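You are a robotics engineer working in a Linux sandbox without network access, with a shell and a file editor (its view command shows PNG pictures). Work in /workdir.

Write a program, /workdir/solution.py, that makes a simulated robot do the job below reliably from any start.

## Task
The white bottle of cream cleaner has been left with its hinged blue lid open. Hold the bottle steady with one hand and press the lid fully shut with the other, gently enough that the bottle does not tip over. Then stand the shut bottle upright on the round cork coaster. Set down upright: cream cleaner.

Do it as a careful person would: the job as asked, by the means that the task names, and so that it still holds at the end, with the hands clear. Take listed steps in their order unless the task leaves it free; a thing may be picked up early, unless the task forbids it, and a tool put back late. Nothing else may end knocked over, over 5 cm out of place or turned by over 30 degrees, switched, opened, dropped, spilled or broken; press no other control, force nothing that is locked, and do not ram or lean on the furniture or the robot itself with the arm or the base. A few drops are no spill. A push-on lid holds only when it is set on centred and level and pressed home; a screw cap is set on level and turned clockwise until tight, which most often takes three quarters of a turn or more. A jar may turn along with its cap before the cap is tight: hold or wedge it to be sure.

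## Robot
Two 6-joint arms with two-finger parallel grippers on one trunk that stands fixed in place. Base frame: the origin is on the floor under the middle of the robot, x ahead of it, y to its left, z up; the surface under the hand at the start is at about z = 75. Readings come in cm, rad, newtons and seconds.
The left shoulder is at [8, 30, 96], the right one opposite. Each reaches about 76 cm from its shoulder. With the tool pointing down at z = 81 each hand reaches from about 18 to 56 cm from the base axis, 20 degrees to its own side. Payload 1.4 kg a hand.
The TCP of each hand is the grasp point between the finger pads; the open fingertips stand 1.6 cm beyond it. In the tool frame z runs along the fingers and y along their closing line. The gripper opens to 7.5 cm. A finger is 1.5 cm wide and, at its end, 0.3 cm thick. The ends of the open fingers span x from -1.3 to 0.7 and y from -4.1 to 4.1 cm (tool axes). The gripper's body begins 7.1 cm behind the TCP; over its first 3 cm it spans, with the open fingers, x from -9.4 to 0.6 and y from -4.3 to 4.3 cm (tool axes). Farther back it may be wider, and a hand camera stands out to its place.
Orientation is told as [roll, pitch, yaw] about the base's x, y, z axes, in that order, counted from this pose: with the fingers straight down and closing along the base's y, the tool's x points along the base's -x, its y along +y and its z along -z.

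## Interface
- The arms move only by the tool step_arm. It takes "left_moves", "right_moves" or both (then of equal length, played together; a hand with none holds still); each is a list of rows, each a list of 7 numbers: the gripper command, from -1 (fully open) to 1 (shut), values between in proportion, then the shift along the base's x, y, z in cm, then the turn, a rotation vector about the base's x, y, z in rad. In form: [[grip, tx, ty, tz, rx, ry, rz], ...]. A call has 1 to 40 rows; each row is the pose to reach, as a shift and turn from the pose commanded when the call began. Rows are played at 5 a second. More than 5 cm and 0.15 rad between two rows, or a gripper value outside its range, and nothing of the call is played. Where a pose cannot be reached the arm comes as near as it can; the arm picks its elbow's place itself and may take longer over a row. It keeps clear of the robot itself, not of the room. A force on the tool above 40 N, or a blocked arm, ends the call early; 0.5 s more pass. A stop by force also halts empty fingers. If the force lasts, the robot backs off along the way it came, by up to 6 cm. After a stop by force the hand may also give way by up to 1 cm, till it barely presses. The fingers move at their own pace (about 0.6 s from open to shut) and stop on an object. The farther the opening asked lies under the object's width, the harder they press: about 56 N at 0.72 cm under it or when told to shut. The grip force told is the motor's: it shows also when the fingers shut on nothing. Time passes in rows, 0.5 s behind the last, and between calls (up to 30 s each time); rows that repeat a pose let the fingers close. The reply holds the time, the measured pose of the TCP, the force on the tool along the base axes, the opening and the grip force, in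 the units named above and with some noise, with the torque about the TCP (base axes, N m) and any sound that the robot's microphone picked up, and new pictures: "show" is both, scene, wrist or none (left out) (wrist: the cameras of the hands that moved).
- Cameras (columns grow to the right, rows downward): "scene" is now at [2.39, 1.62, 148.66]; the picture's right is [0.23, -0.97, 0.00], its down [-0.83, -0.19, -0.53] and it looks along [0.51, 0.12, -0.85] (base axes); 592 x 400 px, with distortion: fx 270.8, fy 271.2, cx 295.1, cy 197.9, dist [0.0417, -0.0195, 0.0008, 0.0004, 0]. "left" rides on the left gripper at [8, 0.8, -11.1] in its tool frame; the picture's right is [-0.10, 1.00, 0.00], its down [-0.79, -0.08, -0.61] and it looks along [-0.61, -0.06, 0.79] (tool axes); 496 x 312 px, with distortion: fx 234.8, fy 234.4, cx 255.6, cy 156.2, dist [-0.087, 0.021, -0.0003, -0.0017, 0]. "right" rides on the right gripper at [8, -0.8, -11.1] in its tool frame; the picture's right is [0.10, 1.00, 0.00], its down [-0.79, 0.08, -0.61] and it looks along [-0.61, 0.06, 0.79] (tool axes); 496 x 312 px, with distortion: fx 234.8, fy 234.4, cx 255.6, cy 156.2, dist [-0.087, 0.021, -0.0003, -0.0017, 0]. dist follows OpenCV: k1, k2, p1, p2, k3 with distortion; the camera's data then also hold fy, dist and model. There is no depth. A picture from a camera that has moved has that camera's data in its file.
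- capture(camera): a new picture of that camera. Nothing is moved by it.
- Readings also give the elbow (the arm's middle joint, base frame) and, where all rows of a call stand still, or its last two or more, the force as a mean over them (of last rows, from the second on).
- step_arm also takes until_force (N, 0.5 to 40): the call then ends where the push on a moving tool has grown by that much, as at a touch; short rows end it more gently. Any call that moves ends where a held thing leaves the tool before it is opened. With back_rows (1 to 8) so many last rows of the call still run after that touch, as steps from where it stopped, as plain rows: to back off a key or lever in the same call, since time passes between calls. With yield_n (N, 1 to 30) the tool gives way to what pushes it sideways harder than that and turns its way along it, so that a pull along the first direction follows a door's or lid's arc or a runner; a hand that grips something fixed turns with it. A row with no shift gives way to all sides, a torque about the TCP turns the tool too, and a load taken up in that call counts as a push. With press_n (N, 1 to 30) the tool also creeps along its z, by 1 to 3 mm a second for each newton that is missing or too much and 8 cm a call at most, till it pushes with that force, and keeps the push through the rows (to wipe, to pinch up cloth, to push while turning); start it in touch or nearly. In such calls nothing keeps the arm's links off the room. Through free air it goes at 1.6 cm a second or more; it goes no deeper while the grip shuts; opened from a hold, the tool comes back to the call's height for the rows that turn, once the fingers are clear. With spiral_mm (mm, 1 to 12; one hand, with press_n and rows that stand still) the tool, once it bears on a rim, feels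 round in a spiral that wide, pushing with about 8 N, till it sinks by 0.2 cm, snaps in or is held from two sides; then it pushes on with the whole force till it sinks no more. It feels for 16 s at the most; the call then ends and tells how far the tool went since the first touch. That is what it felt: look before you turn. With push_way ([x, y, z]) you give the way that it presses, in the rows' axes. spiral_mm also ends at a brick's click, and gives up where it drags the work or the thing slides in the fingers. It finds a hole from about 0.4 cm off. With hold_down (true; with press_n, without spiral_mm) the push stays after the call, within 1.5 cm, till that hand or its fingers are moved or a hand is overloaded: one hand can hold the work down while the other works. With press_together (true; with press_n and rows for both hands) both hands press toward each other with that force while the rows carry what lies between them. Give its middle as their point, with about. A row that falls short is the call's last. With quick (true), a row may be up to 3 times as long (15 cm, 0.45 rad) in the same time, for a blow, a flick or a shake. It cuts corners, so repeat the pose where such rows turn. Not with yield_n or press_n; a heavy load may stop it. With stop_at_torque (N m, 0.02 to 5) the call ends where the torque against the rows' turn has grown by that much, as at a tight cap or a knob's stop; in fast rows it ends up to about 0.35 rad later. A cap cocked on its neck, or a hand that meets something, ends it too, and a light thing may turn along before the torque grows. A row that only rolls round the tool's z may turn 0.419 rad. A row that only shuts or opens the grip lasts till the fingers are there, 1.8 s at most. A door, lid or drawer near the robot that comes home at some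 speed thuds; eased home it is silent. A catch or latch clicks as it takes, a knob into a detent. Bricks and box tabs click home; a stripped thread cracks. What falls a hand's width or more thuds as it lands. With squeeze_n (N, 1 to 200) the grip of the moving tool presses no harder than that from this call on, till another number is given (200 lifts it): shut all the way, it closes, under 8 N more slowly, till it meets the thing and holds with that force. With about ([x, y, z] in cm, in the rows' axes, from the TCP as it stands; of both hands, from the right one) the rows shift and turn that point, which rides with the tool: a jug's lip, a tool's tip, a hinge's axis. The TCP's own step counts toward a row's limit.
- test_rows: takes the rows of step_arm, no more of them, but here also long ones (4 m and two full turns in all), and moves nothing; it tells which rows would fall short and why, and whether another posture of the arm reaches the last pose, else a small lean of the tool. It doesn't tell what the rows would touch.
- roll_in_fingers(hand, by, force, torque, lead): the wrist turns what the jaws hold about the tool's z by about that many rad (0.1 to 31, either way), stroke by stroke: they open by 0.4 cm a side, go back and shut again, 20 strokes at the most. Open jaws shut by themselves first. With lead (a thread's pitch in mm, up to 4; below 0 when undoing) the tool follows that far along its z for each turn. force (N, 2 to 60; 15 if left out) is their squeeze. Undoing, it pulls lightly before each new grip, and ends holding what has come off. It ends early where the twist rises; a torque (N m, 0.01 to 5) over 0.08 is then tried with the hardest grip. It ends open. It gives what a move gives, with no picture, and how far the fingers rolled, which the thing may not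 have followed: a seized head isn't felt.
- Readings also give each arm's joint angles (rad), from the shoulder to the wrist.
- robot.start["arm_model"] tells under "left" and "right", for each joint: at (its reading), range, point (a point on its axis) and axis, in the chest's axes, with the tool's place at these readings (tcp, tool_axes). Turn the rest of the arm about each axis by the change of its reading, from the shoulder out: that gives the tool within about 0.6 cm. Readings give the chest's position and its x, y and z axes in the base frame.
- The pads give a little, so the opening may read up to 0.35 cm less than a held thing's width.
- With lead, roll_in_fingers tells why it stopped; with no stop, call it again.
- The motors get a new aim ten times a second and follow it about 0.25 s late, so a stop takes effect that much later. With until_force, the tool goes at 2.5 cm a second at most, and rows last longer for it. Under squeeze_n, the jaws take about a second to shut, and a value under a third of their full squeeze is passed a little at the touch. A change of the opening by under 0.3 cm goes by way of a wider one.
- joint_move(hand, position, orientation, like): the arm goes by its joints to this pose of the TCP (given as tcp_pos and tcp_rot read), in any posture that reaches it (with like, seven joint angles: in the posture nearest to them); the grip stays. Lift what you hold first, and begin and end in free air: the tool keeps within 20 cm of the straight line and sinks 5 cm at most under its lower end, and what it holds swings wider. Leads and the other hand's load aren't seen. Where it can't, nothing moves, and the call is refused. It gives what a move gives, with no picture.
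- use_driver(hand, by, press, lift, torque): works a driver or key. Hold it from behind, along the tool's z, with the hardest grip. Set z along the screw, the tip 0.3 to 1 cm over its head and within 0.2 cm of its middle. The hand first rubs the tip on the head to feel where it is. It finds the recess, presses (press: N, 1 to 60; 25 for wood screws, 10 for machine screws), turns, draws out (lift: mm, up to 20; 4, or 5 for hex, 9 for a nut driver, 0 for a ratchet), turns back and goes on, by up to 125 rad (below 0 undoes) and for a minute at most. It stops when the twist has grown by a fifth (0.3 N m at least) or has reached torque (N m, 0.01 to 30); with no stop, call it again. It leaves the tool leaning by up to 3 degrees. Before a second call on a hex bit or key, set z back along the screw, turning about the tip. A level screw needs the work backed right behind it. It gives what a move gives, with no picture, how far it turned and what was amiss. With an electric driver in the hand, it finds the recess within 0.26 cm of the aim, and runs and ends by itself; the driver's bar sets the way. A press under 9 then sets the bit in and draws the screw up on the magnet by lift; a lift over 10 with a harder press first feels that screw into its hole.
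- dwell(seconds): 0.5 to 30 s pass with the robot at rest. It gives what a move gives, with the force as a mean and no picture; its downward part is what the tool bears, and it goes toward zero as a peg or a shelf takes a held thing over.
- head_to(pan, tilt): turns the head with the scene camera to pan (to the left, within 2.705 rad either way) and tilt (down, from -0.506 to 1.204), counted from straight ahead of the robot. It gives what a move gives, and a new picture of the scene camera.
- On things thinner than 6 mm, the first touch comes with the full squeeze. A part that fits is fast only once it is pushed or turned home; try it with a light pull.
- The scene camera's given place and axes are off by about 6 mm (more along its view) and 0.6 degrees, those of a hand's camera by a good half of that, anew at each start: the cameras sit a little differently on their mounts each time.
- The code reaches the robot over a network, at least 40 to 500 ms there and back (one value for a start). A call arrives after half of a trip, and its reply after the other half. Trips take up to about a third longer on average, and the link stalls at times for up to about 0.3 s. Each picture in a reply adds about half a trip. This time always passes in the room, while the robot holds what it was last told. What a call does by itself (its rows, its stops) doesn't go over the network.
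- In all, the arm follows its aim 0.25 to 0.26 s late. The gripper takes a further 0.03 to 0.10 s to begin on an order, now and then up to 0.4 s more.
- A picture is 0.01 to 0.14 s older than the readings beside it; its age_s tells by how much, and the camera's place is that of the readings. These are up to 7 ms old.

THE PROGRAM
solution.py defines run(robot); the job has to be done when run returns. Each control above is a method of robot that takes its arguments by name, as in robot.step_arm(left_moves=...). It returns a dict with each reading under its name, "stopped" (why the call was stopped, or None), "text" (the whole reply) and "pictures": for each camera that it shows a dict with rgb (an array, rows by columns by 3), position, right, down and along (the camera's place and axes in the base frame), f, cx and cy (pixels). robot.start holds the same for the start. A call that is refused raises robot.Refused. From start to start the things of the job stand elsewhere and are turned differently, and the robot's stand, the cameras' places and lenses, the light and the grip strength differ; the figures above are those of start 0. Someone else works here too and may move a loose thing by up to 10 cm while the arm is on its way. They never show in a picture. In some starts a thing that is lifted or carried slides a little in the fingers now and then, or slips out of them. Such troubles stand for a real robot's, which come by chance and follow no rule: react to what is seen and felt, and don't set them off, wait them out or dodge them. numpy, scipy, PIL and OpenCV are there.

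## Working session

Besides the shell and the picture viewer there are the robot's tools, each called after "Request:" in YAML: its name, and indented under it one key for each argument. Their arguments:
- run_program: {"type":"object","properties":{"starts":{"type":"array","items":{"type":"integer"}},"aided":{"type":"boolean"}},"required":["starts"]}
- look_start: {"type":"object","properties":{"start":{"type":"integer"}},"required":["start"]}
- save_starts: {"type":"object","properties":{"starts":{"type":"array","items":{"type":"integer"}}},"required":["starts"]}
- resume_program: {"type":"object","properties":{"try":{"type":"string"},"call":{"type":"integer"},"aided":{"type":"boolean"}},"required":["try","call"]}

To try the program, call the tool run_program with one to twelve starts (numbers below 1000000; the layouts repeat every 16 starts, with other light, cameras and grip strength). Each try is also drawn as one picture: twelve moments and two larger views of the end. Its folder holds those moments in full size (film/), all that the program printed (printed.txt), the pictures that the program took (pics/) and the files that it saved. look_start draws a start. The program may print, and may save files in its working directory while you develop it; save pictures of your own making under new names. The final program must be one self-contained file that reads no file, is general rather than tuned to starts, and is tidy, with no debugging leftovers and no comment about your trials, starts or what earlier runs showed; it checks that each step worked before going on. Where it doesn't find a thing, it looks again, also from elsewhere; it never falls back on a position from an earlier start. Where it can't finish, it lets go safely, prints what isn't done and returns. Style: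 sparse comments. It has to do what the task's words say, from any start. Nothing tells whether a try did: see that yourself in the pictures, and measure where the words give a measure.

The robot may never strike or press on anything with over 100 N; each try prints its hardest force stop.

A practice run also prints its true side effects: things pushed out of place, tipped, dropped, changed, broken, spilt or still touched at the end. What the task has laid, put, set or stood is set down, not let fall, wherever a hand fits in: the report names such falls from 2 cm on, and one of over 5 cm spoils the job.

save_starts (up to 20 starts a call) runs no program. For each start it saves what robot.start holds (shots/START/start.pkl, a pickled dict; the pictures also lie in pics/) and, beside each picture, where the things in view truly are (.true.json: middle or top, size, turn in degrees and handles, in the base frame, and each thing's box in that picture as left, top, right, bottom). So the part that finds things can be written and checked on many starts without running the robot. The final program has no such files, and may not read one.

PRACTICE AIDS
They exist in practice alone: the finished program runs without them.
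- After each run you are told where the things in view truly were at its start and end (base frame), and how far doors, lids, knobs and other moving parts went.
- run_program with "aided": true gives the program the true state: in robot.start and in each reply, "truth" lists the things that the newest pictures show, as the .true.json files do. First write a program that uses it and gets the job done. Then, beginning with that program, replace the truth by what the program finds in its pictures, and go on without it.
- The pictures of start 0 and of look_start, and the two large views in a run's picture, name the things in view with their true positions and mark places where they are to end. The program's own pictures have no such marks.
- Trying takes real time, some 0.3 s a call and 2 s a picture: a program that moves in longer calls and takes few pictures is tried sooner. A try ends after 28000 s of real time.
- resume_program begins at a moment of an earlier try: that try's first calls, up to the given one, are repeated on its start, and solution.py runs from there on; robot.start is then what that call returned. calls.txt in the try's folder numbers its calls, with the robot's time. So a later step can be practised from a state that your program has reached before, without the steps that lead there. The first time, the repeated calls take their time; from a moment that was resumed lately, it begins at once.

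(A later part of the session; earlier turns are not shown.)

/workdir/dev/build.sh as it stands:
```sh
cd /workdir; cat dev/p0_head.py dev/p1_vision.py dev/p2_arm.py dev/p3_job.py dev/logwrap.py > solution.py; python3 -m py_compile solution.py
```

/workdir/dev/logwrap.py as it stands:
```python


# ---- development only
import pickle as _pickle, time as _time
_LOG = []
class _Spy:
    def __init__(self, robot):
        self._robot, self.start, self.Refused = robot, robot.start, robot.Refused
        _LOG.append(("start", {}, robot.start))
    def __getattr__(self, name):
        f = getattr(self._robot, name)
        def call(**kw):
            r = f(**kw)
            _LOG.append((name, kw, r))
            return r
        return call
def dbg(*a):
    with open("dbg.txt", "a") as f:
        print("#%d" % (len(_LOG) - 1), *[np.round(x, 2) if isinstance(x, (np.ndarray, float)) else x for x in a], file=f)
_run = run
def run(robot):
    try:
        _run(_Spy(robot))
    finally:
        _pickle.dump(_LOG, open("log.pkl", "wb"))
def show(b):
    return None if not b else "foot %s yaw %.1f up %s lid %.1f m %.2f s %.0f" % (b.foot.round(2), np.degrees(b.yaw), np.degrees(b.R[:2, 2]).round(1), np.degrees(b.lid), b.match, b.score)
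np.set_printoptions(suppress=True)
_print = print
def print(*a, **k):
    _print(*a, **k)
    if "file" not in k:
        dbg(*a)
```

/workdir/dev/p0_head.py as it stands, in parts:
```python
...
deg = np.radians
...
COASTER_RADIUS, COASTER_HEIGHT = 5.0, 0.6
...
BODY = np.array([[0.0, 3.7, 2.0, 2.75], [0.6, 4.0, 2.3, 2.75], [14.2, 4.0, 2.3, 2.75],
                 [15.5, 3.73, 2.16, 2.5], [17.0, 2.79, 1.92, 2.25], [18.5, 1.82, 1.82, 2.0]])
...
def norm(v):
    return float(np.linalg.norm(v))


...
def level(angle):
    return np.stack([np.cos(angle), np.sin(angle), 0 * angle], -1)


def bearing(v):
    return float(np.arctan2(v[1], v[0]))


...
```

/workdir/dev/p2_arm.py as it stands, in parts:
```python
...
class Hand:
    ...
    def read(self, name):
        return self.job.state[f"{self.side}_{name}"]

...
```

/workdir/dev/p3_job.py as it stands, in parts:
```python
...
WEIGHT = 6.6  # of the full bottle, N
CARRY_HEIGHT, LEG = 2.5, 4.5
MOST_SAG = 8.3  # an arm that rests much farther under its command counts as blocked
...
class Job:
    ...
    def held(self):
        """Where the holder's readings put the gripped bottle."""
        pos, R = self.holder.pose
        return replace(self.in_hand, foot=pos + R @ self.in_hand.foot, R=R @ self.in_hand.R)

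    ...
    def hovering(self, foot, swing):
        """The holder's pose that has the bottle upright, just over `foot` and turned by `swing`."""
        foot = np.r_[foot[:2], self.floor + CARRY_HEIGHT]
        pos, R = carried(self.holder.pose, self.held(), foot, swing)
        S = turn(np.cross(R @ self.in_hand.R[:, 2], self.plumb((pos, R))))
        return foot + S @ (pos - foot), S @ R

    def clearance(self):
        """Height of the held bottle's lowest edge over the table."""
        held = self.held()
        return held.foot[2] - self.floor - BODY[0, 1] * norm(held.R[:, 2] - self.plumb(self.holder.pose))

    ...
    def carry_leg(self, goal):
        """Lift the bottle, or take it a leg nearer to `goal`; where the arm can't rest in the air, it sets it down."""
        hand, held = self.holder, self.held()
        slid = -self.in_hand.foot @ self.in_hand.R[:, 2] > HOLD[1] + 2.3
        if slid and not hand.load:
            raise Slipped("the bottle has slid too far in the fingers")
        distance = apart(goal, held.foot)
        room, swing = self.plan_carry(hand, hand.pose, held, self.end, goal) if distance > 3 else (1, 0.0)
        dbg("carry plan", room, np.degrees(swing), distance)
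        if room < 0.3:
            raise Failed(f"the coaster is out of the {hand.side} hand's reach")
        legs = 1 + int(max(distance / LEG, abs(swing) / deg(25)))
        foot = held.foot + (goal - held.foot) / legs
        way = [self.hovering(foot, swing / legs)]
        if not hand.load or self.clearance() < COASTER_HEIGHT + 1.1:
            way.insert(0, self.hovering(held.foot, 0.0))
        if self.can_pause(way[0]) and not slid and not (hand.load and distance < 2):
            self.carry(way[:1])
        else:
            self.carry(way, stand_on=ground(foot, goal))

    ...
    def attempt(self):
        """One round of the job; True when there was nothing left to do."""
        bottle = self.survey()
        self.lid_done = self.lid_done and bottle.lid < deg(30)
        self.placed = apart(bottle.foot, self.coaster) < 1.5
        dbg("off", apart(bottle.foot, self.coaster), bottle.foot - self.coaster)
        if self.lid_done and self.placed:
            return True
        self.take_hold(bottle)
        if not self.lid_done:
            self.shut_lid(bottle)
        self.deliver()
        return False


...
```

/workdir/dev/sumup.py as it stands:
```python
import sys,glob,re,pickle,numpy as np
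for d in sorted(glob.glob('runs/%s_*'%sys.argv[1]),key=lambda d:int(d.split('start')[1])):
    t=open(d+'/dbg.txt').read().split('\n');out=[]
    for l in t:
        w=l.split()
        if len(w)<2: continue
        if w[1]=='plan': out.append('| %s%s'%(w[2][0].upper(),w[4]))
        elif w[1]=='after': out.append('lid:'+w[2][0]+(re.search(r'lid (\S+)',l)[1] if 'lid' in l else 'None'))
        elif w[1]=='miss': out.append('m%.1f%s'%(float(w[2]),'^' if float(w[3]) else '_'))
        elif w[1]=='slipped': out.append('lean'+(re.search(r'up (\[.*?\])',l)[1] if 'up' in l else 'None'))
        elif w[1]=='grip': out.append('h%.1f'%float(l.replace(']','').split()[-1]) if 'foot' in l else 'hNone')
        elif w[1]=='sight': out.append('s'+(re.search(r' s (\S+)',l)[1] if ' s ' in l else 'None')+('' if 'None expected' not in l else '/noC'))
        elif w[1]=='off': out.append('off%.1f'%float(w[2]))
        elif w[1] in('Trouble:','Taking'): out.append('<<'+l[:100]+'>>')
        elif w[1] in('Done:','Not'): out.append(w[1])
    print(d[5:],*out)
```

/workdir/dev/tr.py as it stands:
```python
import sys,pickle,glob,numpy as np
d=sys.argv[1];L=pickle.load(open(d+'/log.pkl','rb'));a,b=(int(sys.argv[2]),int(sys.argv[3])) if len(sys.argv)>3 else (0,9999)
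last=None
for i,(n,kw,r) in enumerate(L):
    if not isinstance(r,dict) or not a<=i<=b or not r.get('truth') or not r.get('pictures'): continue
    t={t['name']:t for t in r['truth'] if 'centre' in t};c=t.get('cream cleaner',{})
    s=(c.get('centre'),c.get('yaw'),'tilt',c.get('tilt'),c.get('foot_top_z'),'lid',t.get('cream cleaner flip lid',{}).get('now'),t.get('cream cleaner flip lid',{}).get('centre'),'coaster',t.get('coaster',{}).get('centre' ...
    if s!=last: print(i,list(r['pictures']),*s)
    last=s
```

```bash
cd /workdir && python dev/sumup.py 022; sed -n '/Taking/,$p' runs/022_start1/dbg.txt | cut -c1-170; python dev/tr.py runs/022_start1 28 99
```

```text
022_start1 off11.7 | L1 h11.7 h11.7 lid:T0.7 h11.7 s11/noC m12.9_ h11.7 m13.5^ h11.7 sNone/noC m8.6_ <<#40 Taking a new grip: the bottle has slipped>> lean[-0.7 11.3] lean[0.8 7.5] h11.5 s17/noC m8.4_ h11.3 s26/noC m3.9_ h11.3 s39 m5.2_ h11.4 s38 m2.6_ h11.4 s45 m0.3_ off1.2 Done:
022_start9 off16.8 | R0 h12.6 h12.6 lid:T1.5 h12.6 sNone m16.6_ h12.6 sNone m12.3_ h12.6 s29 m8.9_ h12.6 s44 m4.8_ h12.7 s41 m2.6_ h12.7 s41 m0.2_ off0.1 Done:
022_start14 off25.9 | L0 h12.2 h12.2 lid:T5.5 h12.2 sNone/noC m26.0_ h12.6 s21/noC m20.8_ h12.6 s22/noC m18.1_ h12.6 s39/noC m13.8_ h12.6 s48/noC m9.8_ h12.6 s39/noC m6.0_ h12.9 s44/noC m3.4_ h12.9 s50 m0.7_ h12.9 s45 m0.7_ off0.8 Done:
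022_start24 off20.3 | R0 h12.1 h12.1 lid:T0.3 h12.1 s73 m20.2_ h12.2 m20.2^ h12.1 m16.1^ h12.1 m12.1^ h12.1 m7.9^ h12.0 s61 m4.5_ h12.1 s47 m2.0_ h12.1 s52 m0.3_ off0.3 Done:
#40 Taking a new grip: the bottle has slipped
#41 left move err [-0.03 -0.04 -0.01] [ 0.01  0.02 -0.  ] load 0.0 0.02 lead 0.64 None
#42 slipped foot [38.4  -4.06 77.3 ] yaw 152.7 up [-0.7 11.3] lid 0.0 m 0.55 s 13 [-0.55  5.55]
#43 left move err [0.36 0.4  0.13] [ 0.97 -0.15  1.65] load 0.0 0.74 lead 0.74 None
#44 slipped foot [38.22 -4.33 76.99] yaw 152.8 up [0.8 7.5] lid 0.0 m 0.56 s 13 [-0.53  5.67]
#46 regrip foot [38.31 -4.27 76.83] yaw 152.6 up [-1.1  4.6] lid 0.1 m 0.65 s 14 [-0.44  5.65]
#47 left move err [-0.39 -0.97  0.59] [-2.94  0.39 -1.41] load 0.0 -0.76 lead 1.04 None
#48 regrip foot [38.28 -4.15 76.87] yaw 152.7 up [-1.9  5.5] lid 0.1 m 0.61 s 33 [-0.27  5.56]
#49 left move err [ 0.08  0.35 -0.28] [ 0.67 -0.06  0.55] load 0.0 -0.07 lead 0.09 None
#50 width 4.54 29.1 rise 0.0
#51 grip foot [38.49 -3.84 77.03] yaw 153.6 up [-1.1  6.6] lid 0.1 m 0.70 s 34 [ 0.    0.21 11.51]
#52 sight foot [41.5  -2.38 74.38] yaw 154.4 up [0.9 0.9] lid -0.2 m 0.43 s 17 None expected [42.03 -3.   75.  ]
#52 miss 8.38 0.0
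#52 carry plan 3.35 -20.0 8.38
#53 left move err [-0.3   0.14 -0.28] [ 0.08  0.98 -0.58] load 0.0 0.53 lead 0.33 None
#54 left move err [-0.04  0.02  0.02] [-0.16  0.07 -0.15] load 0.0 -0.06 lead 0.64 None
#54 width 4.54 29.1 rise -0.28
#55 grip foot [36.86  0.44 77.37] yaw 142.5 up [0.7 4.8] lid 0.1 m 0.72 s 33 [-0.01  0.23 11.28]
#55 clearance 0.5
#56 sight foot [40.07  1.21 74.19] yaw 145.5 up [2.  1.4] lid -0.1 m 0.39 s 26 None expected [40.4   1.27 75.6 ]
#56 miss 3.86 0.0
#56 carry plan 3.93 -10.0 3.86
#57 left move err [-0.07  0.05  0.29] [-0.51 -0.47 -0.34] load 0.0 -0.57 lead 0.83 None
#58 left move err [-0.04  0.04  0.03] [-0.03 -0.21  0.1 ] load 0.0 -0.24 lead 0.6 None
#58 width 4.54 29.4 rise 0.29
#59 grip foot [36.54  4.41 77.65] yaw 132.8 up [-0.1  3.6] lid 0.1 m 0.67 s 29 [ 0.08  0.24 11.35]
#59 clearance 0.81
#60 sight foot [39.37  5.1  75.05] yaw 131.9 up [0.7 1. ] lid -0.1 m 0.47 s 39 [39.23 10.3  75.6 ] expected [39.75  5.18 75.6 ]
#60 miss 5.2 0.0
#60 carry plan 3.2 0.0 5.2
#61 left move err [0.05 0.07 0.18] [-0.21 -0.11 -0.14] load 0.0 0.06 lead 0.73 None
#62 left move err [-0.03 -0.04  0.02] [ 0.02 -0.02  0.05] load 0.0 0.04 lead 0.59 None
#62 width 4.54 29.1 rise 0.18
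#63 grip foot [36.49  7.1  77.56] yaw 133.0 up [-0.1  3.3] lid 0.1 m 0.66 s 30 [ 0.15  0.26 11.38]
#63 clearance 0.72
#64 sight foot [39.32  7.79 74.94] yaw 132.7 up [0.7 1.5] lid -0.1 m 0.46 s 38 [39.21 10.36 75.6 ] expected [39.31  7.79 75.6 ]
#64 miss 2.57 0.0
#64 carry plan 1 0.0 2.57
#65 left move err [-0.05  0.13  0.06] [-0.11 -0.   -0.5 ] load 0.0 0.07 lead 0.56 None
#66 left move err [-0.03  0.05  0.01] [ 0.06 -0.06 -0.35] load 0.0 0.1 lead 0.53 None
#66 width 4.54 29.2 rise 0.06
#67 grip foot [36.26  9.92 77.5 ] yaw 132.3 up [-0.4  3.2] lid 0.1 m 0.66 s 29 [ 0.14  0.27 11.36]
#67 clearance 0.68
#68 sight foot [39.04 10.33 74.64] yaw 131.5 up [1.  1.8] lid -0.1 m 0.50 s 45 [39.3  10.53 75.6 ] expected [39.1  10.61 75.6 ]
#68 miss 0.32 0.0
#70 released foot [36.52  9.94 77.52] yaw 135.4 up [-4.   2.6] lid 0.1 m 0.67 s 25
#71 left move err [0.09 0.07 0.33] [-0.2  -0.24  0.25] load 0.0 0.06 lead 0.19 None
#72 left move err [ 0.09  0.13 -0.23] [0.08 0.48 0.31] load 0.0 0.08 lead 0.27 None
#73 survey foot [38.49  9.88 74.93] yaw 131.6 up [0.1 0. ] lid -2.6 m 0.71 s 88 None
#73 off 1.21 [-1.13 -0.45 -0.07]
#73 Done: the lid is shut and the bottle stands on the coaster.
29 ['right'] [42.1, -5.5, 85.3] 180.0 tilt 1 [75.0, 95.6] lid -0.0 [42.1, -5.2, 96.1] coaster [38.5, 5.4, 75.3]
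31 ['left'] [42.1, -5.5, 85.3] 180.0 tilt 1 [75.0, 95.6] lid -0.0 [42.0, -5.2, 96.1] coaster [38.5, 5.4, 75.3]
34 ['left'] [42.2, -6.2, 87.5] 179.0 tilt 0 [77.3, 97.8] lid -0.0 [42.1, -6.1, 98.3] coaster [38.5, 5.4, 75.3]
37 ['left'] [40.5, -2.0, 85.3] 166.0 tilt 1 [75.0, 95.6] lid -0.0 [40.7, -1.9, 96.1] coaster [38.5, 5.4, 75.3]
42 ['left'] [40.0, -0.9, 85.4] 151.0 tilt 7 [74.8, 96.1] lid 0.0 [40.1, 0.4, 96.1] coaster [37.9, 10.5, 75.3]
44 ['left'] [40.2, -1.7, 85.4] 152.0 tilt 4 [74.9, 95.8] lid -0.0 [40.6, -1.1, 96.1] coaster [37.9, 10.5, 75.3]
46 ['left'] [39.9, -2.2, 85.3] 152.0 tilt 0 [75.0, 95.5] lid -0.0 [39.9, -2.2, 96.0] coaster [37.9, 10.5, 75.3]
51 ['left'] [40.0, -2.0, 85.3] 152.0 tilt 1 [75.0, 95.6] lid -0.0 [40.1, -1.7, 96.1] coaster [37.9, 10.5, 75.3]
55 ['left'] [38.5, 1.8, 85.4] 141.0 tilt 3 [74.9, 95.9] lid -0.0 [39.1, 1.9, 96.1] coaster [37.9, 10.5, 75.3]
56 ['scene'] [38.5, 1.8, 85.4] 141.0 tilt 3 [74.9, 95.9] lid -0.0 [39.0, 1.9, 96.1] coaster [37.9, 10.5, 75.3]
59 ['left'] [37.8, 5.3, 85.9] 131.0 tilt 2 [75.5, 96.3] lid -0.0 [38.2, 5.6, 96.7] coaster [37.9, 10.5, 75.3]
63 ['left'] [37.7, 7.9, 85.9] 131.0 tilt 3 [75.5, 96.3] lid -0.0 [38.0, 8.3, 96.7] coaster [37.9, 10.5, 75.3]
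64 ['scene'] [37.7, 7.9, 85.9] 131.0 tilt 2 [75.5, 96.3] lid -0.0 [38.0, 8.3, 96.7] coaster [37.9, 10.5, 75.3]
67 ['left'] [37.3, 10.4, 85.9] 131.0 tilt 3 [75.5, 96.3] lid -0.0 [37.6, 10.9, 96.7] coaster [38.0, 10.5, 75.3]
70 ['left'] [36.9, 10.1, 85.8] 131.0 tilt 0 [75.6, 96.1] lid -0.0 [37.0, 10.1, 96.6] coaster [38.0, 10.5, 75.3]
```

```bash
cd /workdir && sed -n '/#31 /,/Taking/p' runs/022_start1/dbg.txt | cut -c1-170; cat runs/022_start1/calls.txt | sed -n 30,46p | cut -c1-200; ls runs/022_start1/film runs/022_start1/pics; python - <<'EOF'
import pickle,numpy as np
np.set_printoptions(precision=2,suppress=True,linewidth=150)
L=pickle.load(open('runs/022_start1/log.pkl','rb'))
for k in (35,36,39,40):
    n,kw,r=L[k]
    print(k,n,r['text'][:900] if k==39 else '')
    if n=='step_arm': print(np.array(kw['left_moves'])[:,1:].T)
EOF
```

```text
#31 grip foot [40.22 -8.01 76.68] yaw -178.6 up [-1.1  7.5] lid -0.0 m 0.62 s 32 [ 0.21  0.23 11.71]
#32 sight foot [43.76 -5.4  73.5 ] yaw 179.0 up [ 1.9 -0.8] lid -0.1 m 0.49 s 11 None expected [43.76 -7.18 75.  ]
#32 miss 12.87 0.0
#32 carry plan 3.51 -50.0 12.87
#33 left move err [ 0.22 -0.45 -0.02] [-0.61 -0.15 -0.64] load 6.6 5.92 lead 5.04 None
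#33 width 4.54 29.8 rise -0.02
#34 grip foot [40.51 -8.53 79.3 ] yaw -179.1 up [-1.8  6.6] lid -0.0 m 0.62 s 32 [ 0.22  0.22 11.71]
#34 clearance 2.47
#34 miss 13.46 5.92
#34 carry plan 4.46 -40.0 13.46
#35 left move err [-0.16  0.29  0.19] [ 0.32  0.67 -0.01] load 0.0 1.34 lead 0.81 None
#36 left move err [-0.08  0.02  0.01] [-0.21  0.09  0.03] load 0.0 0.03 lead 0.68 None
#36 width 4.54 29.2 rise 0.19
#37 grip foot [38.78 -3.98 77.  ] yaw 166.9 up [-0.6  6. ] lid -0.0 m 0.63 s 32 [ 0.2   0.2  11.71]
#37 clearance 0.18
#38 sight None None expected [42.32 -3.15 75.  ]
#38 miss 8.59 0.0
#38 carry plan 3.37 -30.0 8.59
#39 left move err [ 1.52 -1.73  7.87] [-13.03  -9.18   0.41] load 0.0 -7.25 lead 8.82 None
#40 left move err [0.19 0.24 0.49] [ 0.01 -0.35  0.49] load 0.0 0.38 lead 1.11 None
#40 width 4.28 12.5 rise 7.87
#40 Taking a new grip: the bottle has slipped
30 54.6 s step_arm
31 54.8 s capture
32 56.4 s head_to
33 59.9 s step_arm
34 60.1 s capture
35 64.5 s step_arm
36 65.8 s step_arm
37 66.0 s capture
38 67.5 s head_to
39 74.0 s step_arm
40 76.7 s step_arm
41 77.9 s step_arm
42 78.1 s capture
43 80.7 s step_arm
44 80.8 s capture
45 83.9 s step_arm
46 84.1 s capture
runs/022_start1/film:
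00_0s.png
01_14s.png
02_28s.png
03_46s.png
04_56s.png
05_74s.png
06_88s.png
07_101s.png
08_110s.png
09_121s.png
10_129s.png
11_141s.png

runs/022_start1/pics:
000_left.json
000_left.png
000_right.json
000_right.png
000_scene.json
000_scene.png
004_scene.json
004_scene.png
007_left.json
007_left.png
009_left.json
009_left.png
012_left.json
012_left.png
014_left.json
014_left.png
016_left.json
016_left.png
019_left.json
019_left.png
021_right.json
021_right.png
022_left.json
022_left.png
025_right.json
025_right.png
028_right.json
028_right.png
036_right.json
036_right.png
039_left.json
039_left.png
040_scene.json
040_scene.png
042_left.json
042_left.png
046_left.json
046_left.png
047_scene.json
047_scene.png
052_left.json
052_left.png
055_left.json
055_left.png
057_left.json
057_left.png
060_left.json
060_left.png
064_left.json
064_left.png
065_scene.json
065_scene.png
069_left.json
069_left.png
070_scene.json
070_scene.png
074_left.json
074_left.png
075_scene.json
075_scene.png
079_left.json
079_left.png
080_scene.json
080_scene.png
084_left.json
084_left.png
085_scene.json
085_scene.png
087_left.json
087_left.png
091_scene.json
091_scene.png
35 step_arm 
[[ 0.02 -0.06 -0.19 -0.34 -0.5  -0.68 -0.86 -1.05 -1.06 -1.05 -1.11 -1.31 -1.52 -1.71 -1.88 -2.03 -2.13]
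 [ 0.61  0.97  1.38  1.86  2.41  3.    3.62  4.27  4.31  4.3   4.36  4.59  4.83  5.06  5.28  5.45  5.59]
 [-0.51 -0.48 -0.43 -0.38 -0.31 -0.23 -0.14 -0.04 -1.77 -2.74 -3.69 -4.6  -5.43 -6.17 -6.8  -7.31 -7.67]
 [ 0.01  0.01  0.01  0.01  0.01  0.02  0.02  0.03  0.04  0.04  0.05  0.08  0.1   0.12  0.14  0.16  0.17]
 [ 0.   -0.   -0.01 -0.01 -0.02 -0.03 -0.04 -0.05 -0.04 -0.04 -0.03 -0.01  0.01  0.03  0.05  0.06  0.07]
 [-0.02 -0.04 -0.07 -0.1  -0.13 -0.17 -0.2  -0.24 -0.24 -0.24 -0.24 -0.25 -0.25 -0.26 -0.26 -0.26 -0.27]]
36 step_arm 
[[ 0.04 -0.08 -0.16]
 [ 0.05  0.19  0.29]
 [ 0.86  0.46  0.19]
 [-0.02 -0.    0.01]
 [-0.    0.01  0.01]
 [ 0.    0.   -0.  ]]
39 step_arm time_s: 74.0
left_tcp_pos: [38.66, -0.57, 96.93]
left_tcp_rot: [-1.735, -1.379, 1.234]
left_ft_force: [-0.2, -1.2, 7.3]
left_wrist_torque: [-0.16, 0.05, 0.03]
left_gripper_width: 4.28
left_finger_force: 12.4
left_joint angles: [0.873, 0.213, 0.0, 2.604, -1.279, 1.944, 0.176]
left_elbow: [10.9, 24.19, 121.79]
right_tcp_pos: [35.87, -32.96, 100.36]
right_tcp_rot: [-0.004, -0.789, -0.005]
right_ft_force: [1.4, 1.0, 0.4]
right_wrist_torque: [0.03, 0.04, 0.0]
right_gripper_width: 7.5
right_finger_force: 0.0
right_joint angles: [-0.134, -0.435, 0.0, 2.225, 0.564, 1.484, -0.091]
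right_elbow: [-3.0, -28.81, 120.01]
left joints allow a turn about the tool's z of: [2.094, -1.92]
chest position: [-0.02, 0.01, 96.0]
chest axes: [[1.0, 0.0, 0.0001], [0.0, 1.0, 0.0], [-0.0001, 0.0, 1.0]]
head pan, tilt: [0.026, 1.028]
[[ 0.1   0.23  0.39  0.56  0.75  0.94  1.13  1.19  1.21  1.17  0.92  0.76  0.6   0.44  0.28  0.12  0.05  0.06 -0.02 -0.23 -0.45 -0.66 -0.86 -1.05
  -1.21 -1.34]
 [-0.13 -0.3  -0.48 -0.69 -0.91 -1.13 -1.35 -1.51 -1.7  -1.66 -0.74 -0.15  0.46  1.07  1.68  2.28  2.59  2.58  2.66  2.88  3.1   3.32  3.54  3.73
   3.9   4.04]
 [ 0.36  0.81  1.36  2.    2.72  3.51  4.37  6.05  7.35  8.27  8.03  8.15  8.27  8.39  8.5   8.59  7.41  6.44  5.47  4.48  3.57  2.75  2.02  1.39
   0.86  0.46]
 [-0.01 -0.03 -0.04 -0.07 -0.09 -0.11 -0.14 -0.16 -0.17 -0.18 -0.17 -0.17 -0.16 -0.16 -0.15 -0.15 -0.13 -0.13 -0.12 -0.09 -0.07 -0.05 -0.03 -0.01
  -0.    0.01]
 [-0.01 -0.02 -0.03 -0.04 -0.06 -0.07 -0.09 -0.11 -0.12 -0.12 -0.13 -0.14 -0.15 -0.16 -0.17 -0.18 -0.17 -0.17 -0.16 -0.13 -0.11 -0.09 -0.07 -0.05
  -0.03 -0.02]
 [ 0.    0.    0.01  0.01  0.01  0.02  0.02  0.02  0.02  0.02 -0.02 -0.06 -0.1  -0.15 -0.19 -0.23 -0.25 -0.25 -0.25 -0.25 -0.25 -0.25 -0.26 -0.26
  -0.26 -0.26]]
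40 step_arm 
[[ 0.31  0.46  0.63  0.82  1.01  1.18  1.33  1.45  1.54  1.59]
 [-0.23 -0.41 -0.63 -0.86 -1.09 -1.3  -1.48 -1.63 -1.74 -1.81]
 [ 1.62  2.16  2.85  3.64  4.48  5.33  6.14  6.86  7.44  7.82]
 [-0.05 -0.06 -0.08 -0.11 -0.13 -0.16 -0.18 -0.2  -0.22 -0.23]
 [-0.02 -0.03 -0.05 -0.07 -0.09 -0.1  -0.12 -0.14 -0.15 -0.16]
 [ 0.01  0.01  0.01  0.01  0.01  0.01  0.01  0.01  0.01  0.01]]
```

```bash
cd /workdir && python - <<'EOF'
p='dev/p3_job.py';s=open(p).read()
old=s[s.index("        legs = 1 + int(max(distance / LEG"):s.index("        if not hand.load or self.clearance() <")]
new='''        share = 1 / (1 + int(max(distance / LEG, abs(swing) / deg(25))))
        # No leg ends with the bottle's edge at the coaster's rim, where it would push the coaster away.
        rim = COASTER_RADIUS + norm(level(bearing(goal - held.foot) - held.yaw)[:2] * BODY[1, 1:3])
        if abs(distance * (1 - share) - rim) < 2:
            share = 1 - (rim + 2 if distance > rim + 3 else rim - 2) / distance
        foot = held.foot + share * (goal - held.foot)
        way = [self.hovering(foot, share * swing)]
'''
s=s.replace(old,new).replace("CARRY_HEIGHT, LEG = 2.5, 4.5","CARRY_HEIGHT, LEG = 2.5, 5.5").replace("self.coaster) < 1.5","self.coaster) < 1.4")
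open(p,'w').write(s)
EOF
sh dev/build.sh
```

```text
(no output)
```

Request:
run_program:
  starts: [1,101,102,103,104,105]

```text
start 1: the program ran to its end; ended at 106 s after 54 calls; force stops 0; side effects: none; picture: runs/023_start1/film.png
truly, at the start (base frame, cm): cream cleaner middle [42.1, -5.8, 85.3], turned -180.0 degrees; cream cleaner flip lid middle [42.1, -7.8, 97.7], turned to 80.0 degrees (shut 0.0, open 150.0); coaster top [38.5, 5.4, 75.6], turned -162.0 degrees; mug middle [56.5, -40.0, 79.7], turned -125.0 degrees; coaster middle [38.5, 5.4, 75.3], turned -162.0 degrees; sundries drawer middle [44.7, -45.2, 63.8], slid to 0.0 (shut 0.0, open 31.0); cutlery drawer middle [44.7, 13.5, 63.8], slid to 0.0 (shut 0.0, open 31.0); tea bag middle [57.5, -56.5, 76.1]; saucer middle [57.5, -56.5, 76.0], turned -90.0 degrees; face cloth middle [72.4, 39.3, 76.4], its own corners [[58.9, 34.6, 77.3], [59.1, 43.7, 77.3], [85.3, 43.6, 77.0], [85.0, 34.4, 76.7]], 36% lying open; white tray middle [72.6, 37.9, 75.8], turned -87.0 degrees; water bottle middle [77.4, -18.9, 85.4], turned 162.0 degrees; bottle cap middle [77.4, -18.9, 95.5], turned 162.0 degrees; kettle lid middle [79.1, 9.7, 92.5], turned -13.0 degrees
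truly, at the end (base frame, cm): cream cleaner middle [37.8, 5.2, 85.8], turned 133.0 degrees; cream cleaner flip lid middle [37.8, 5.2, 96.6], turned to -0.0 degrees (shut 0.0, open 150.0); mug middle [56.5, -40.0, 79.7], turned -125.0 degrees; coaster middle [38.6, 5.5, 75.3], turned -162.0 degrees; cutlery drawer middle [44.7, 13.5, 63.8], slid to 0.0 (shut 0.0, open 31.0); sundries drawer middle [44.7, -45.2, 63.8], slid to 0.0 (shut 0.0, open 31.0); tea bag middle [57.5, -56.5, 76.1]; saucer middle [57.5, -56.5, 76.0], turned -90.0 degrees; face cloth middle [72.4, 39.3, 76.4], its own corners [[58.9, 34.6, 77.3], [59.1, 43.7, 77.3], [85.3, 43.6, 77.0], [85.0, 34.4, 76.7]], 36% lying open; white tray middle [72.6, 37.9, 75.8], turned -87.0 degrees; bottle cap middle [77.4, -18.9, 95.5], turned 162.0 degrees
truly, parts that move: cream cleaner flip lid turns from 0 (shut) to 150 (open) degrees: 80 at the start, -0 to 80 on the way, -0 at the end; sundries drawer slides from 0 (shut) to 310 (open) mm: 0 at the start, 0 to 0 on the way, 0 at the end; cutlery drawer slides from 0 (shut) to 310 (open) mm: 0 at the start, 0 to 0 on the way, 0 at the end
Done: the lid is shut and the bottle stands on the coaster.

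start 101: the program ran to its end; ended at 131 s after 78 calls; force stops 0; side effects: none; picture: runs/023_start101/film.png
truly, at the start (base frame, cm): cream cleaner middle [57.5, -10.3, 85.3], turned 104.0 degrees; cream cleaner flip lid middle [55.5, -10.8, 97.7], turned to 80.0 degrees (shut 0.0, open 150.0); coaster top [46.9, 11.6, 75.6], turned 40.0 degrees; coaster middle [46.9, 11.6, 75.3], turned 40.0 degrees; mug middle [66.5, -35.0, 79.7], turned -125.0 degrees; sundries drawer middle [54.7, -40.2, 63.8], slid to 0.0 (shut 0.0, open 31.0); cutlery drawer middle [54.7, 18.5, 63.8], slid to 0.0 (shut 0.0, open 31.0); saucer middle [67.5, -51.5, 76.0], turned -90.0 degrees
truly, at the end (base frame, cm): cream cleaner middle [46.2, 11.5, 85.8], turned 103.0 degrees; cream cleaner flip lid middle [46.2, 11.5, 96.6], turned to -0.0 degrees (shut 0.0, open 150.0); coaster middle [47.0, 11.6, 75.3], turned 40.0 degrees; mug middle [66.5, -35.0, 79.7], turned -125.0 degrees; sundries drawer middle [54.7, -40.2, 63.8], slid to 0.0 (shut 0.0, open 31.0); cutlery drawer middle [54.7, 18.5, 63.8], slid to 0.0 (shut 0.0, open 31.0); tea bag middle [67.5, -51.5, 76.1]; saucer middle [67.5, -51.5, 76.0], turned -90.0 degrees
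truly, parts that move: cream cleaner flip lid turns from 0 (shut) to 150 (open) degrees: 80 at the start, -0 to 80 on the way, -0 at the end; sundries drawer slides from 0 (shut) to 310 (open) mm: 0 at the start, 0 to 0 on the way, 0 at the end; cutlery drawer slides from 0 (shut) to 310 (open) mm: 0 at the start, 0 to 0 on the way, 0 at the end; kettle switch turns from 0 (shut) to 14 (open) degrees: 0 at the start, 0 to 0 on the way, 0 at the end
Done: the lid is shut and the bottle stands on the coaster.

start 102: the program ran to its end; ended at 116 s after 52 calls; force stops 0; side effects: none; picture: runs/023_start102/film.png
truly, at the start (base frame, cm): cream cleaner middle [46.6, -1.5, 85.3], turned 72.0 degrees; cream cleaner flip lid middle [44.7, -0.9, 97.7], turned to 80.0 degrees (shut 0.0, open 150.0); coaster top [51.4, 12.5, 75.6], turned -98.0 degrees; mug middle [61.5, -30.0, 79.7], turned -125.0 degrees; coaster middle [51.4, 12.5, 75.3], turned -98.0 degrees; sundries drawer middle [49.7, -35.2, 63.8], slid to 0.0 (shut 0.0, open 31.0); cutlery drawer middle [49.7, 23.5, 63.8], slid to 0.0 (shut 0.0, open 31.0); tea bag middle [62.5, -46.5, 76.1]; saucer middle [62.5, -46.5, 76.0], turned -90.0 degrees; sugar bowl lid middle [62.0, -63.5, 82.6], turned -90.0 degrees; sugar bowl middle [62.0, -63.5, 78.2], turned -90.0 degrees; white tray middle [77.6, 47.9, 75.8], turned -87.0 degrees; face cloth middle [77.4, 49.3, 76.4], its own corners [[63.9, 44.6, 77.3], [64.1, 53.7, 77.3], [90.3, 53.6, 77.0], [90.0, 44.4, 76.7]], 36% lying open
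truly, at the end (base frame, cm): cream cleaner middle [51.1, 12.6, 85.8], turned 70.0 degrees; cream cleaner flip lid middle [51.1, 12.6, 96.6], turned to -0.0 degrees (shut 0.0, open 150.0); mug middle [61.5, -30.0, 79.7], turned -125.0 degrees; coaster middle [51.4, 12.6, 75.3], turned -98.0 degrees; tea bag middle [62.5, -46.5, 76.1]; sundries drawer middle [49.7, -35.2, 63.8], slid to 0.0 (shut 0.0, open 31.0); saucer middle [62.5, -46.5, 76.0], turned -90.0 degrees; cutlery drawer middle [49.7, 23.5, 63.8], slid to 0.0 (shut 0.0, open 31.0); sugar bowl lid middle [62.0, -63.5, 82.6], turned -90.0 degrees
truly, parts that move: cream cleaner flip lid turns from 0 (shut) to 150 (open) degrees: 80 at the start, -0 to 80 on the way, -0 at the end; sundries drawer slides from 0 (shut) to 310 (open) mm: 0 at the start, 0 to 0 on the way, 0 at the end; cutlery drawer slides from 0 (shut) to 310 (open) mm: 0 at the start, 0 to 0 on the way, 0 at the end; kettle switch turns from 0 (shut) to 14 (open) degrees: 0 at the start, 0 to 0 on the way, 0 at the end
Done: the lid is shut and the bottle stands on the coaster.

start 103: the program ran to its end; ended at 98 s after 47 calls; force stops 0; side effects: none; picture: runs/023_start103/film.png
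truly, at the start (base frame, cm): cream cleaner middle [41.8, -3.4, 85.3], turned 19.0 degrees; cream cleaner flip lid middle [41.1, -1.5, 97.7], turned to 80.0 degrees (shut 0.0, open 150.0); coaster top [48.9, 10.5, 75.6], turned -90.0 degrees; mug middle [61.5, -30.0, 79.7], turned -125.0 degrees; coaster middle [48.9, 10.5, 75.3], turned -90.0 degrees; sundries drawer middle [49.7, -35.2, 63.8], slid to 0.0 (shut 0.0, open 31.0); cutlery drawer middle [49.7, 23.5, 63.8], slid to 0.0 (shut 0.0, open 31.0); saucer middle [62.5, -46.5, 76.0], turned -90.0 degrees; sugar bowl lid middle [62.0, -63.5, 82.6], turned -90.0 degrees; sugar bowl middle [62.0, -63.5, 78.2], turned -90.0 degrees; white tray middle [77.6, 47.9, 75.8], turned -87.0 degrees; face cloth middle [77.4, 49.3, 76.4], its own corners [[63.9, 44.6, 77.3], [64.1, 53.7, 77.3], [90.3, 53.6, 77.0], [90.0, 44.4, 76.7]], 36% lying open
truly, at the end (base frame, cm): cream cleaner middle [48.3, 10.5, 85.8], turned 61.0 degrees; cream cleaner flip lid middle [48.3, 10.5, 96.6], turned to -0.0 degrees (shut 0.0, open 150.0); mug middle [61.5, -30.0, 79.7], turned -125.0 degrees; coaster middle [48.9, 10.5, 75.3], turned -90.0 degrees; cutlery drawer middle [49.7, 23.5, 63.8], slid to 0.0 (shut 0.0, open 31.0); tea bag middle [62.5, -46.5, 76.1]; saucer middle [62.5, -46.5, 76.0], turned -90.0 degrees; sundries drawer middle [49.7, -35.2, 63.8], slid to 0.0 (shut 0.0, open 31.0); sugar bowl lid middle [62.0, -63.5, 82.6], turned -90.0 degrees
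truly, parts that move: cream cleaner flip lid turns from 0 (shut) to 150 (open) degrees: 80 at the start, -0 to 80 on the way, -0 at the end; sundries drawer slides from 0 (shut) to 310 (open) mm: 0 at the start, 0 to 0 on the way, 0 at the end; cutlery drawer slides from 0 (shut) to 310 (open) mm: 0 at the start, 0 to 0 on the way, 0 at the end
Done: the lid is shut and the bottle stands on the coaster.

start 104: the program ran to its end; ended at 149 s after 74 calls; force stops 0; side effects: none; picture: runs/023_start104/film.png
truly, at the start (base frame, cm): cream cleaner middle [52.2, -6.6, 85.3], turned 81.0 degrees; cream cleaner flip lid middle [50.2, -6.3, 97.7], turned to 80.0 degrees (shut 0.0, open 150.0); coaster top [52.9, 13.6, 75.6], turned 109.0 degrees; coaster middle [52.9, 13.6, 75.3], turned 109.0 degrees; mug middle [66.5, -40.0, 79.7], turned -125.0 degrees; sundries drawer middle [54.7, -45.2, 63.8], slid to 0.0 (shut 0.0, open 31.0); cutlery drawer middle [54.7, 13.5, 63.8], slid to 0.0 (shut 0.0, open 31.0); tea bag middle [67.5, -56.5, 76.1]; saucer middle [67.5, -56.5, 76.0], turned -90.0 degrees
truly, at the end (base frame, cm): cream cleaner middle [52.5, 13.6, 85.8], turned 83.0 degrees; cream cleaner flip lid middle [52.5, 13.6, 96.6], turned to -0.0 degrees (shut 0.0, open 150.0); coaster middle [53.0, 13.8, 75.3], turned 109.0 degrees; mug middle [66.5, -40.0, 79.7], turned -125.0 degrees; sundries drawer middle [54.7, -45.2, 63.8], slid to 0.0 (shut 0.0, open 31.0)
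truly, parts that move: cream cleaner flip lid turns from 0 (shut) to 150 (open) degrees: 80 at the start, -0 to 80 on the way, -0 at the end; sundries drawer slides from 0 (shut) to 310 (open) mm: 0 at the start, 0 to 0 on the way, 0 at the end; cutlery drawer slides from 0 (shut) to 310 (open) mm: 0 at the start, 0 to 0 on the way, 0 at the end
Taking a new grip: the bottle has slipped
Done: the lid is shut and the bottle stands on the coaster.

start 105: the program ran to its end; ended at 127 s after 61 calls; force stops 0; side effects: none; picture: runs/023_start105/film.png
truly, at the start (base frame, cm): cream cleaner middle [50.6, -6.5, 85.3], turned 12.0 degrees; cream cleaner flip lid middle [50.2, -4.5, 97.7], turned to 80.0 degrees (shut 0.0, open 150.0); coaster top [42.0, 8.3, 75.6], turned 7.0 degrees; coaster middle [42.0, 8.3, 75.3], turned 7.0 degrees; mug middle [61.5, -40.0, 79.7], turned -125.0 degrees; sundries drawer middle [49.7, -45.2, 63.8], slid to 0.0 (shut 0.0, open 31.0); cutlery drawer middle [49.7, 13.5, 63.8], slid to 0.0 (shut 0.0, open 31.0); tea bag middle [62.5, -56.5, 76.1]; saucer middle [62.5, -56.5, 76.0], turned -90.0 degrees; face cloth middle [77.4, 39.3, 76.4], its own corners [[63.9, 34.6, 77.3], [64.1, 43.7, 77.3], [90.3, 43.6, 77.0], [90.0, 34.4, 76.7]], 36% lying open; white tray middle [77.6, 37.9, 75.8], turned -87.0 degrees; water bottle middle [82.4, -18.9, 85.4], turned 162.0 degrees; bottle cap middle [82.4, -18.9, 95.5], turned 162.0 degrees
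truly, at the end (base frame, cm): cream cleaner middle [41.9, 8.3, 85.8], turned 69.0 degrees; cream cleaner flip lid middle [41.9, 8.3, 96.6], turned to -0.0 degrees (shut 0.0, open 150.0); mug middle [61.5, -40.0, 79.7], turned -125.0 degrees; coaster middle [42.0, 8.4, 75.3], turned 7.0 degrees; sundries drawer middle [49.7, -45.2, 63.8], slid to 0.0 (shut 0.0, open 31.0); tea bag middle [62.5, -56.5, 76.1]; saucer middle [62.5, -56.5, 76.0], turned -90.0 degrees; cutlery drawer middle [49.7, 13.5, 63.8], slid to 0.0 (shut 0.0, open 31.0)
truly, parts that move: cream cleaner flip lid turns from 0 (shut) to 150 (open) degrees: 80 at the start, -0 to 80 on the way, -0 at the end; sundries drawer slides from 0 (shut) to 310 (open) mm: 0 at the start, 0 to 0 on the way, 0 at the end; cutlery drawer slides from 0 (shut) to 310 (open) mm: 0 at the start, 0 to 0 on the way, 0 at the end; kettle switch turns from 0 (shut) to 14 (open) degrees: 0 at the start, 0 to 0 on the way, 0 at the end
Taking a new grip: the bottle has slipped
Done: the lid is shut and the bottle stands on the coaster.
```

```bash
cd /workdir && python dev/sumup.py 023; sed -n '/Taking/,+16p' runs/023_start104/dbg.txt | cut -c1-170;  sed -n '/Taking/,+14p' runs/023_start105/dbg.txt | cut -c1-170; grep -h "click" runs/023_*/dbg.txt | cut -c1-120
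```

```text
023_start1 off11.8 | L1 h12.2 h12.2 lid:T0.6 h12.2 s9/noC m13.0_ h12.2 m13.2^ h12.2 sNone/noC m9.5_ h12.2 s32/noC m4.2_ h12.3 s41 m0.7_ h12.3 s44 m0.2_ off0.9 Done:
023_start101 off24.6 | L0 h11.4 h11.3 lid:T1.1 h11.4 s62 m24.7_ h11.3 s59 m19.6_ h11.3 m19.2^ h11.4 m19.1^ h11.3 m14.5^ h11.3 m10.9^ h11.6 m5.4^ h11.6 s74 m0.5^ h11.6 s71 m0.5_ off1.4 | L0 h12.0 h12.0 s81 m1.1_ h12.0 s75 m1.0^ h12.0 s72 m0.7_ off0.9 Done:
023_start102 off14.9 | R0 h12.2 h12.1 lid:T-1.0 h12.2 s58 m14.8_ h12.3 s52 m11.3_ h12.2 s63 m7.0_ h12.2 s64 m3.6_ h12.2 s65 m0.1_ off0.3 Done:
023_start103 off15.5 | R1 h11.8 h11.8 lid:T-0.3 h11.8 s28 m15.2_ h11.8 m15.5^ h11.8 m10.5^ h11.7 m5.1^ h11.7 s62 m0.1^ h11.7 s51 m0.3_ off0.6 Done:
023_start104 off19.8 | R0 h11.5 h11.5 lid:T0.5 h11.5 s65 m19.7_ <<#39 Taking a new grip: the bottle has slipped>> lean[-3.2 -0.1] h12.1 s79 m19.7_ h12.1 m19.9^ h12.1 m20.0^ h12.4 m15.0^ h12.4 m10.9^ h12.7 s74 m5.8_ h12.8 s59 m3.1_ h12.7 s60 m0.2_ off0.7 Done:
023_start105 off17.2 | R0 h12.3 h12.3 lid:T1.0 h12.3 sNone m16.9_ <<#28 Taking a new grip: the bottle has slipped>> lean[-3.9  7.5] lean[-2.  -0.5] h12.0 s22 m16.8_ h12.0 s40 m12.8_ h11.9 s43 m9.1_ h11.9 s42 m4.5_ h12.0 s42 m0.1_ off0.1 Done:
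#39 Taking a new grip: the bottle has slipped
#40 right move err [0. 0. 0.] [0. 0. 0.] load 0.0 0.0 lead 0.68 None
#41 slipped foot [53.08 -6.96 76.47] yaw 81.8 up [-3.2 -0.1] lid -0.0 m 0.43 s 13 [-1.6  -1.27]
#43 regrip foot [53.24 -6.88 76.42] yaw 82.5 up [-2.4 -0.3] lid -0.1 m 0.52 s 13 [-1.6  -1.29]
#44 right move err [ 0.24 -0.12  0.12] [ 0.63 -1.45 -0.01] load 0.0 -2.08 lead 0.29 None
#45 regrip foot [53.09 -7.   76.16] yaw 82.8 up [-1.5 -1.3] lid -0.1 m 0.62 s 27 [-1.61 -1.14]
#46 right move err [-0.    0.09 -0.03] [0.12 0.12 0.39] load 0.0 0.18 lead 0.24 None
#47 width 4.55 31.0 rise 0.0
#48 grip foot [53.05 -6.8  76.2 ] yaw 82.9 up [ 0.  -1.3] lid -0.0 m 0.63 s 26 [-0.02  0.32 12.07]
#49 sight foot [52.79 -6.05 74.15] yaw 82.7 up [ 0.9 -0.3] lid -0.2 m 0.57 s 79 [51.78 13.65 75.6 ] expected [52.5  -6.02 75.  ]
#49 miss 19.71 0.0
#49 carry plan 6.39 0.0 19.71
#50 right move err [-0.16 -0.08 -0.74] [-0.63  0.82 -0.15] load 6.6 7.79 lead 4.93 None
#50 width 4.55 30.9 rise -0.74
#51 grip foot [52.7  -6.95 78.28] yaw 82.9 up [-0.8 -0.6] lid -0.0 m 0.64 s 27 [-0.05  0.28 12.08]
#51 clearance 1.68
#51 miss 19.86 7.79
#28 Taking a new grip: the bottle has slipped
#29 right move err [0. 0. 0.] [ 0.   -0.01  0.11] load 0.0 -0.01 lead 0.77 None
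#30 slipped foot [50.53 -4.49 76.34] yaw 24.1 up [-3.9  7.5] lid -0.0 m 0.37 s 10 [-0.73 -2.93]
#31 right move err [0.2  0.11 0.29] [ 0.52  0.06 -0.12] load 0.0 0.24 lead 0.44 None
#32 slipped foot [51.03 -4.74 76.24] yaw 26.3 up [-2.  -0.5] lid -0.1 m 0.43 s 14 [-0.84 -2.77]
#34 regrip foot [51.15 -4.82 76.21] yaw 26.3 up [-0.4 -1.5] lid -0.1 m 0.38 s 14 [-0.84 -2.77]
#35 right move err [ 0.04 -0.26 -0.69] [-0.56  1.   -0.4 ] load 0.0 0.62 lead 0.52 None
#36 regrip foot [51.33 -4.85 75.91] yaw 26.6 up [-0.8 -2.5] lid -0.1 m 0.67 s 42 [-0.92 -2.72]
#37 right move err [-0.01  0.11  0.01] [0.18 0.18 0.12] load 0.0 0.13 lead 0.31 None
#38 width 4.48 33.6 rise 0.0
#39 grip foot [51.3  -4.85 75.89] yaw 26.3 up [-0.8 -2.4] lid -0.1 m 0.63 s 33 [ 0.01  0.12 12.  ]
#40 sight foot [51.56 -5.28 74.8 ] yaw 26.4 up [ 0.2 -0.5] lid 0.1 m 0.34 s 22 [42.51  8.86 75.6 ] expected [51.9  -4.72 75.  ]
#40 miss 16.78 0.0
#40 carry plan 5.87 40.0 16.78
#41 right move err [-0.44  0.1  -0.09] [-0.13 -0.09  0.63] load 0.0 -0.33 lead 0.56 None
#24 press [-0.03 -0.77 22.04] 0.02 [0.1, 0.5, 0.8] click
#21 press [ 0.09 -0.83 22.19] 0.17 [-0.7, 0.5, 1.5] click
#24 press [-0.05 -0.66 22.04] 0.03 [1.2, -0.4, 2.7] click
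#22 press [-0.14 -0.75 21.66] -0.12 [1.7, -0.6, 2.6] click
#21 left move err [ 1.41 -1.15  3.78] [-5.   -6.96 -0.56] load 0.0 -7.08 lead 3.99 click
#21 press [-0.7  -2.07 26.53] 0.0 [1.2, -1.8, 2.4] click
#19 left move err [ 0.06 -0.2  -0.39] [0.1  0.06 0.01] load 0.0 -0.09 lead 0.45 click
#19 press [ 0.02 -0.91 22.01] 0.0 [-7.5, 4.9, -2.1] click
```

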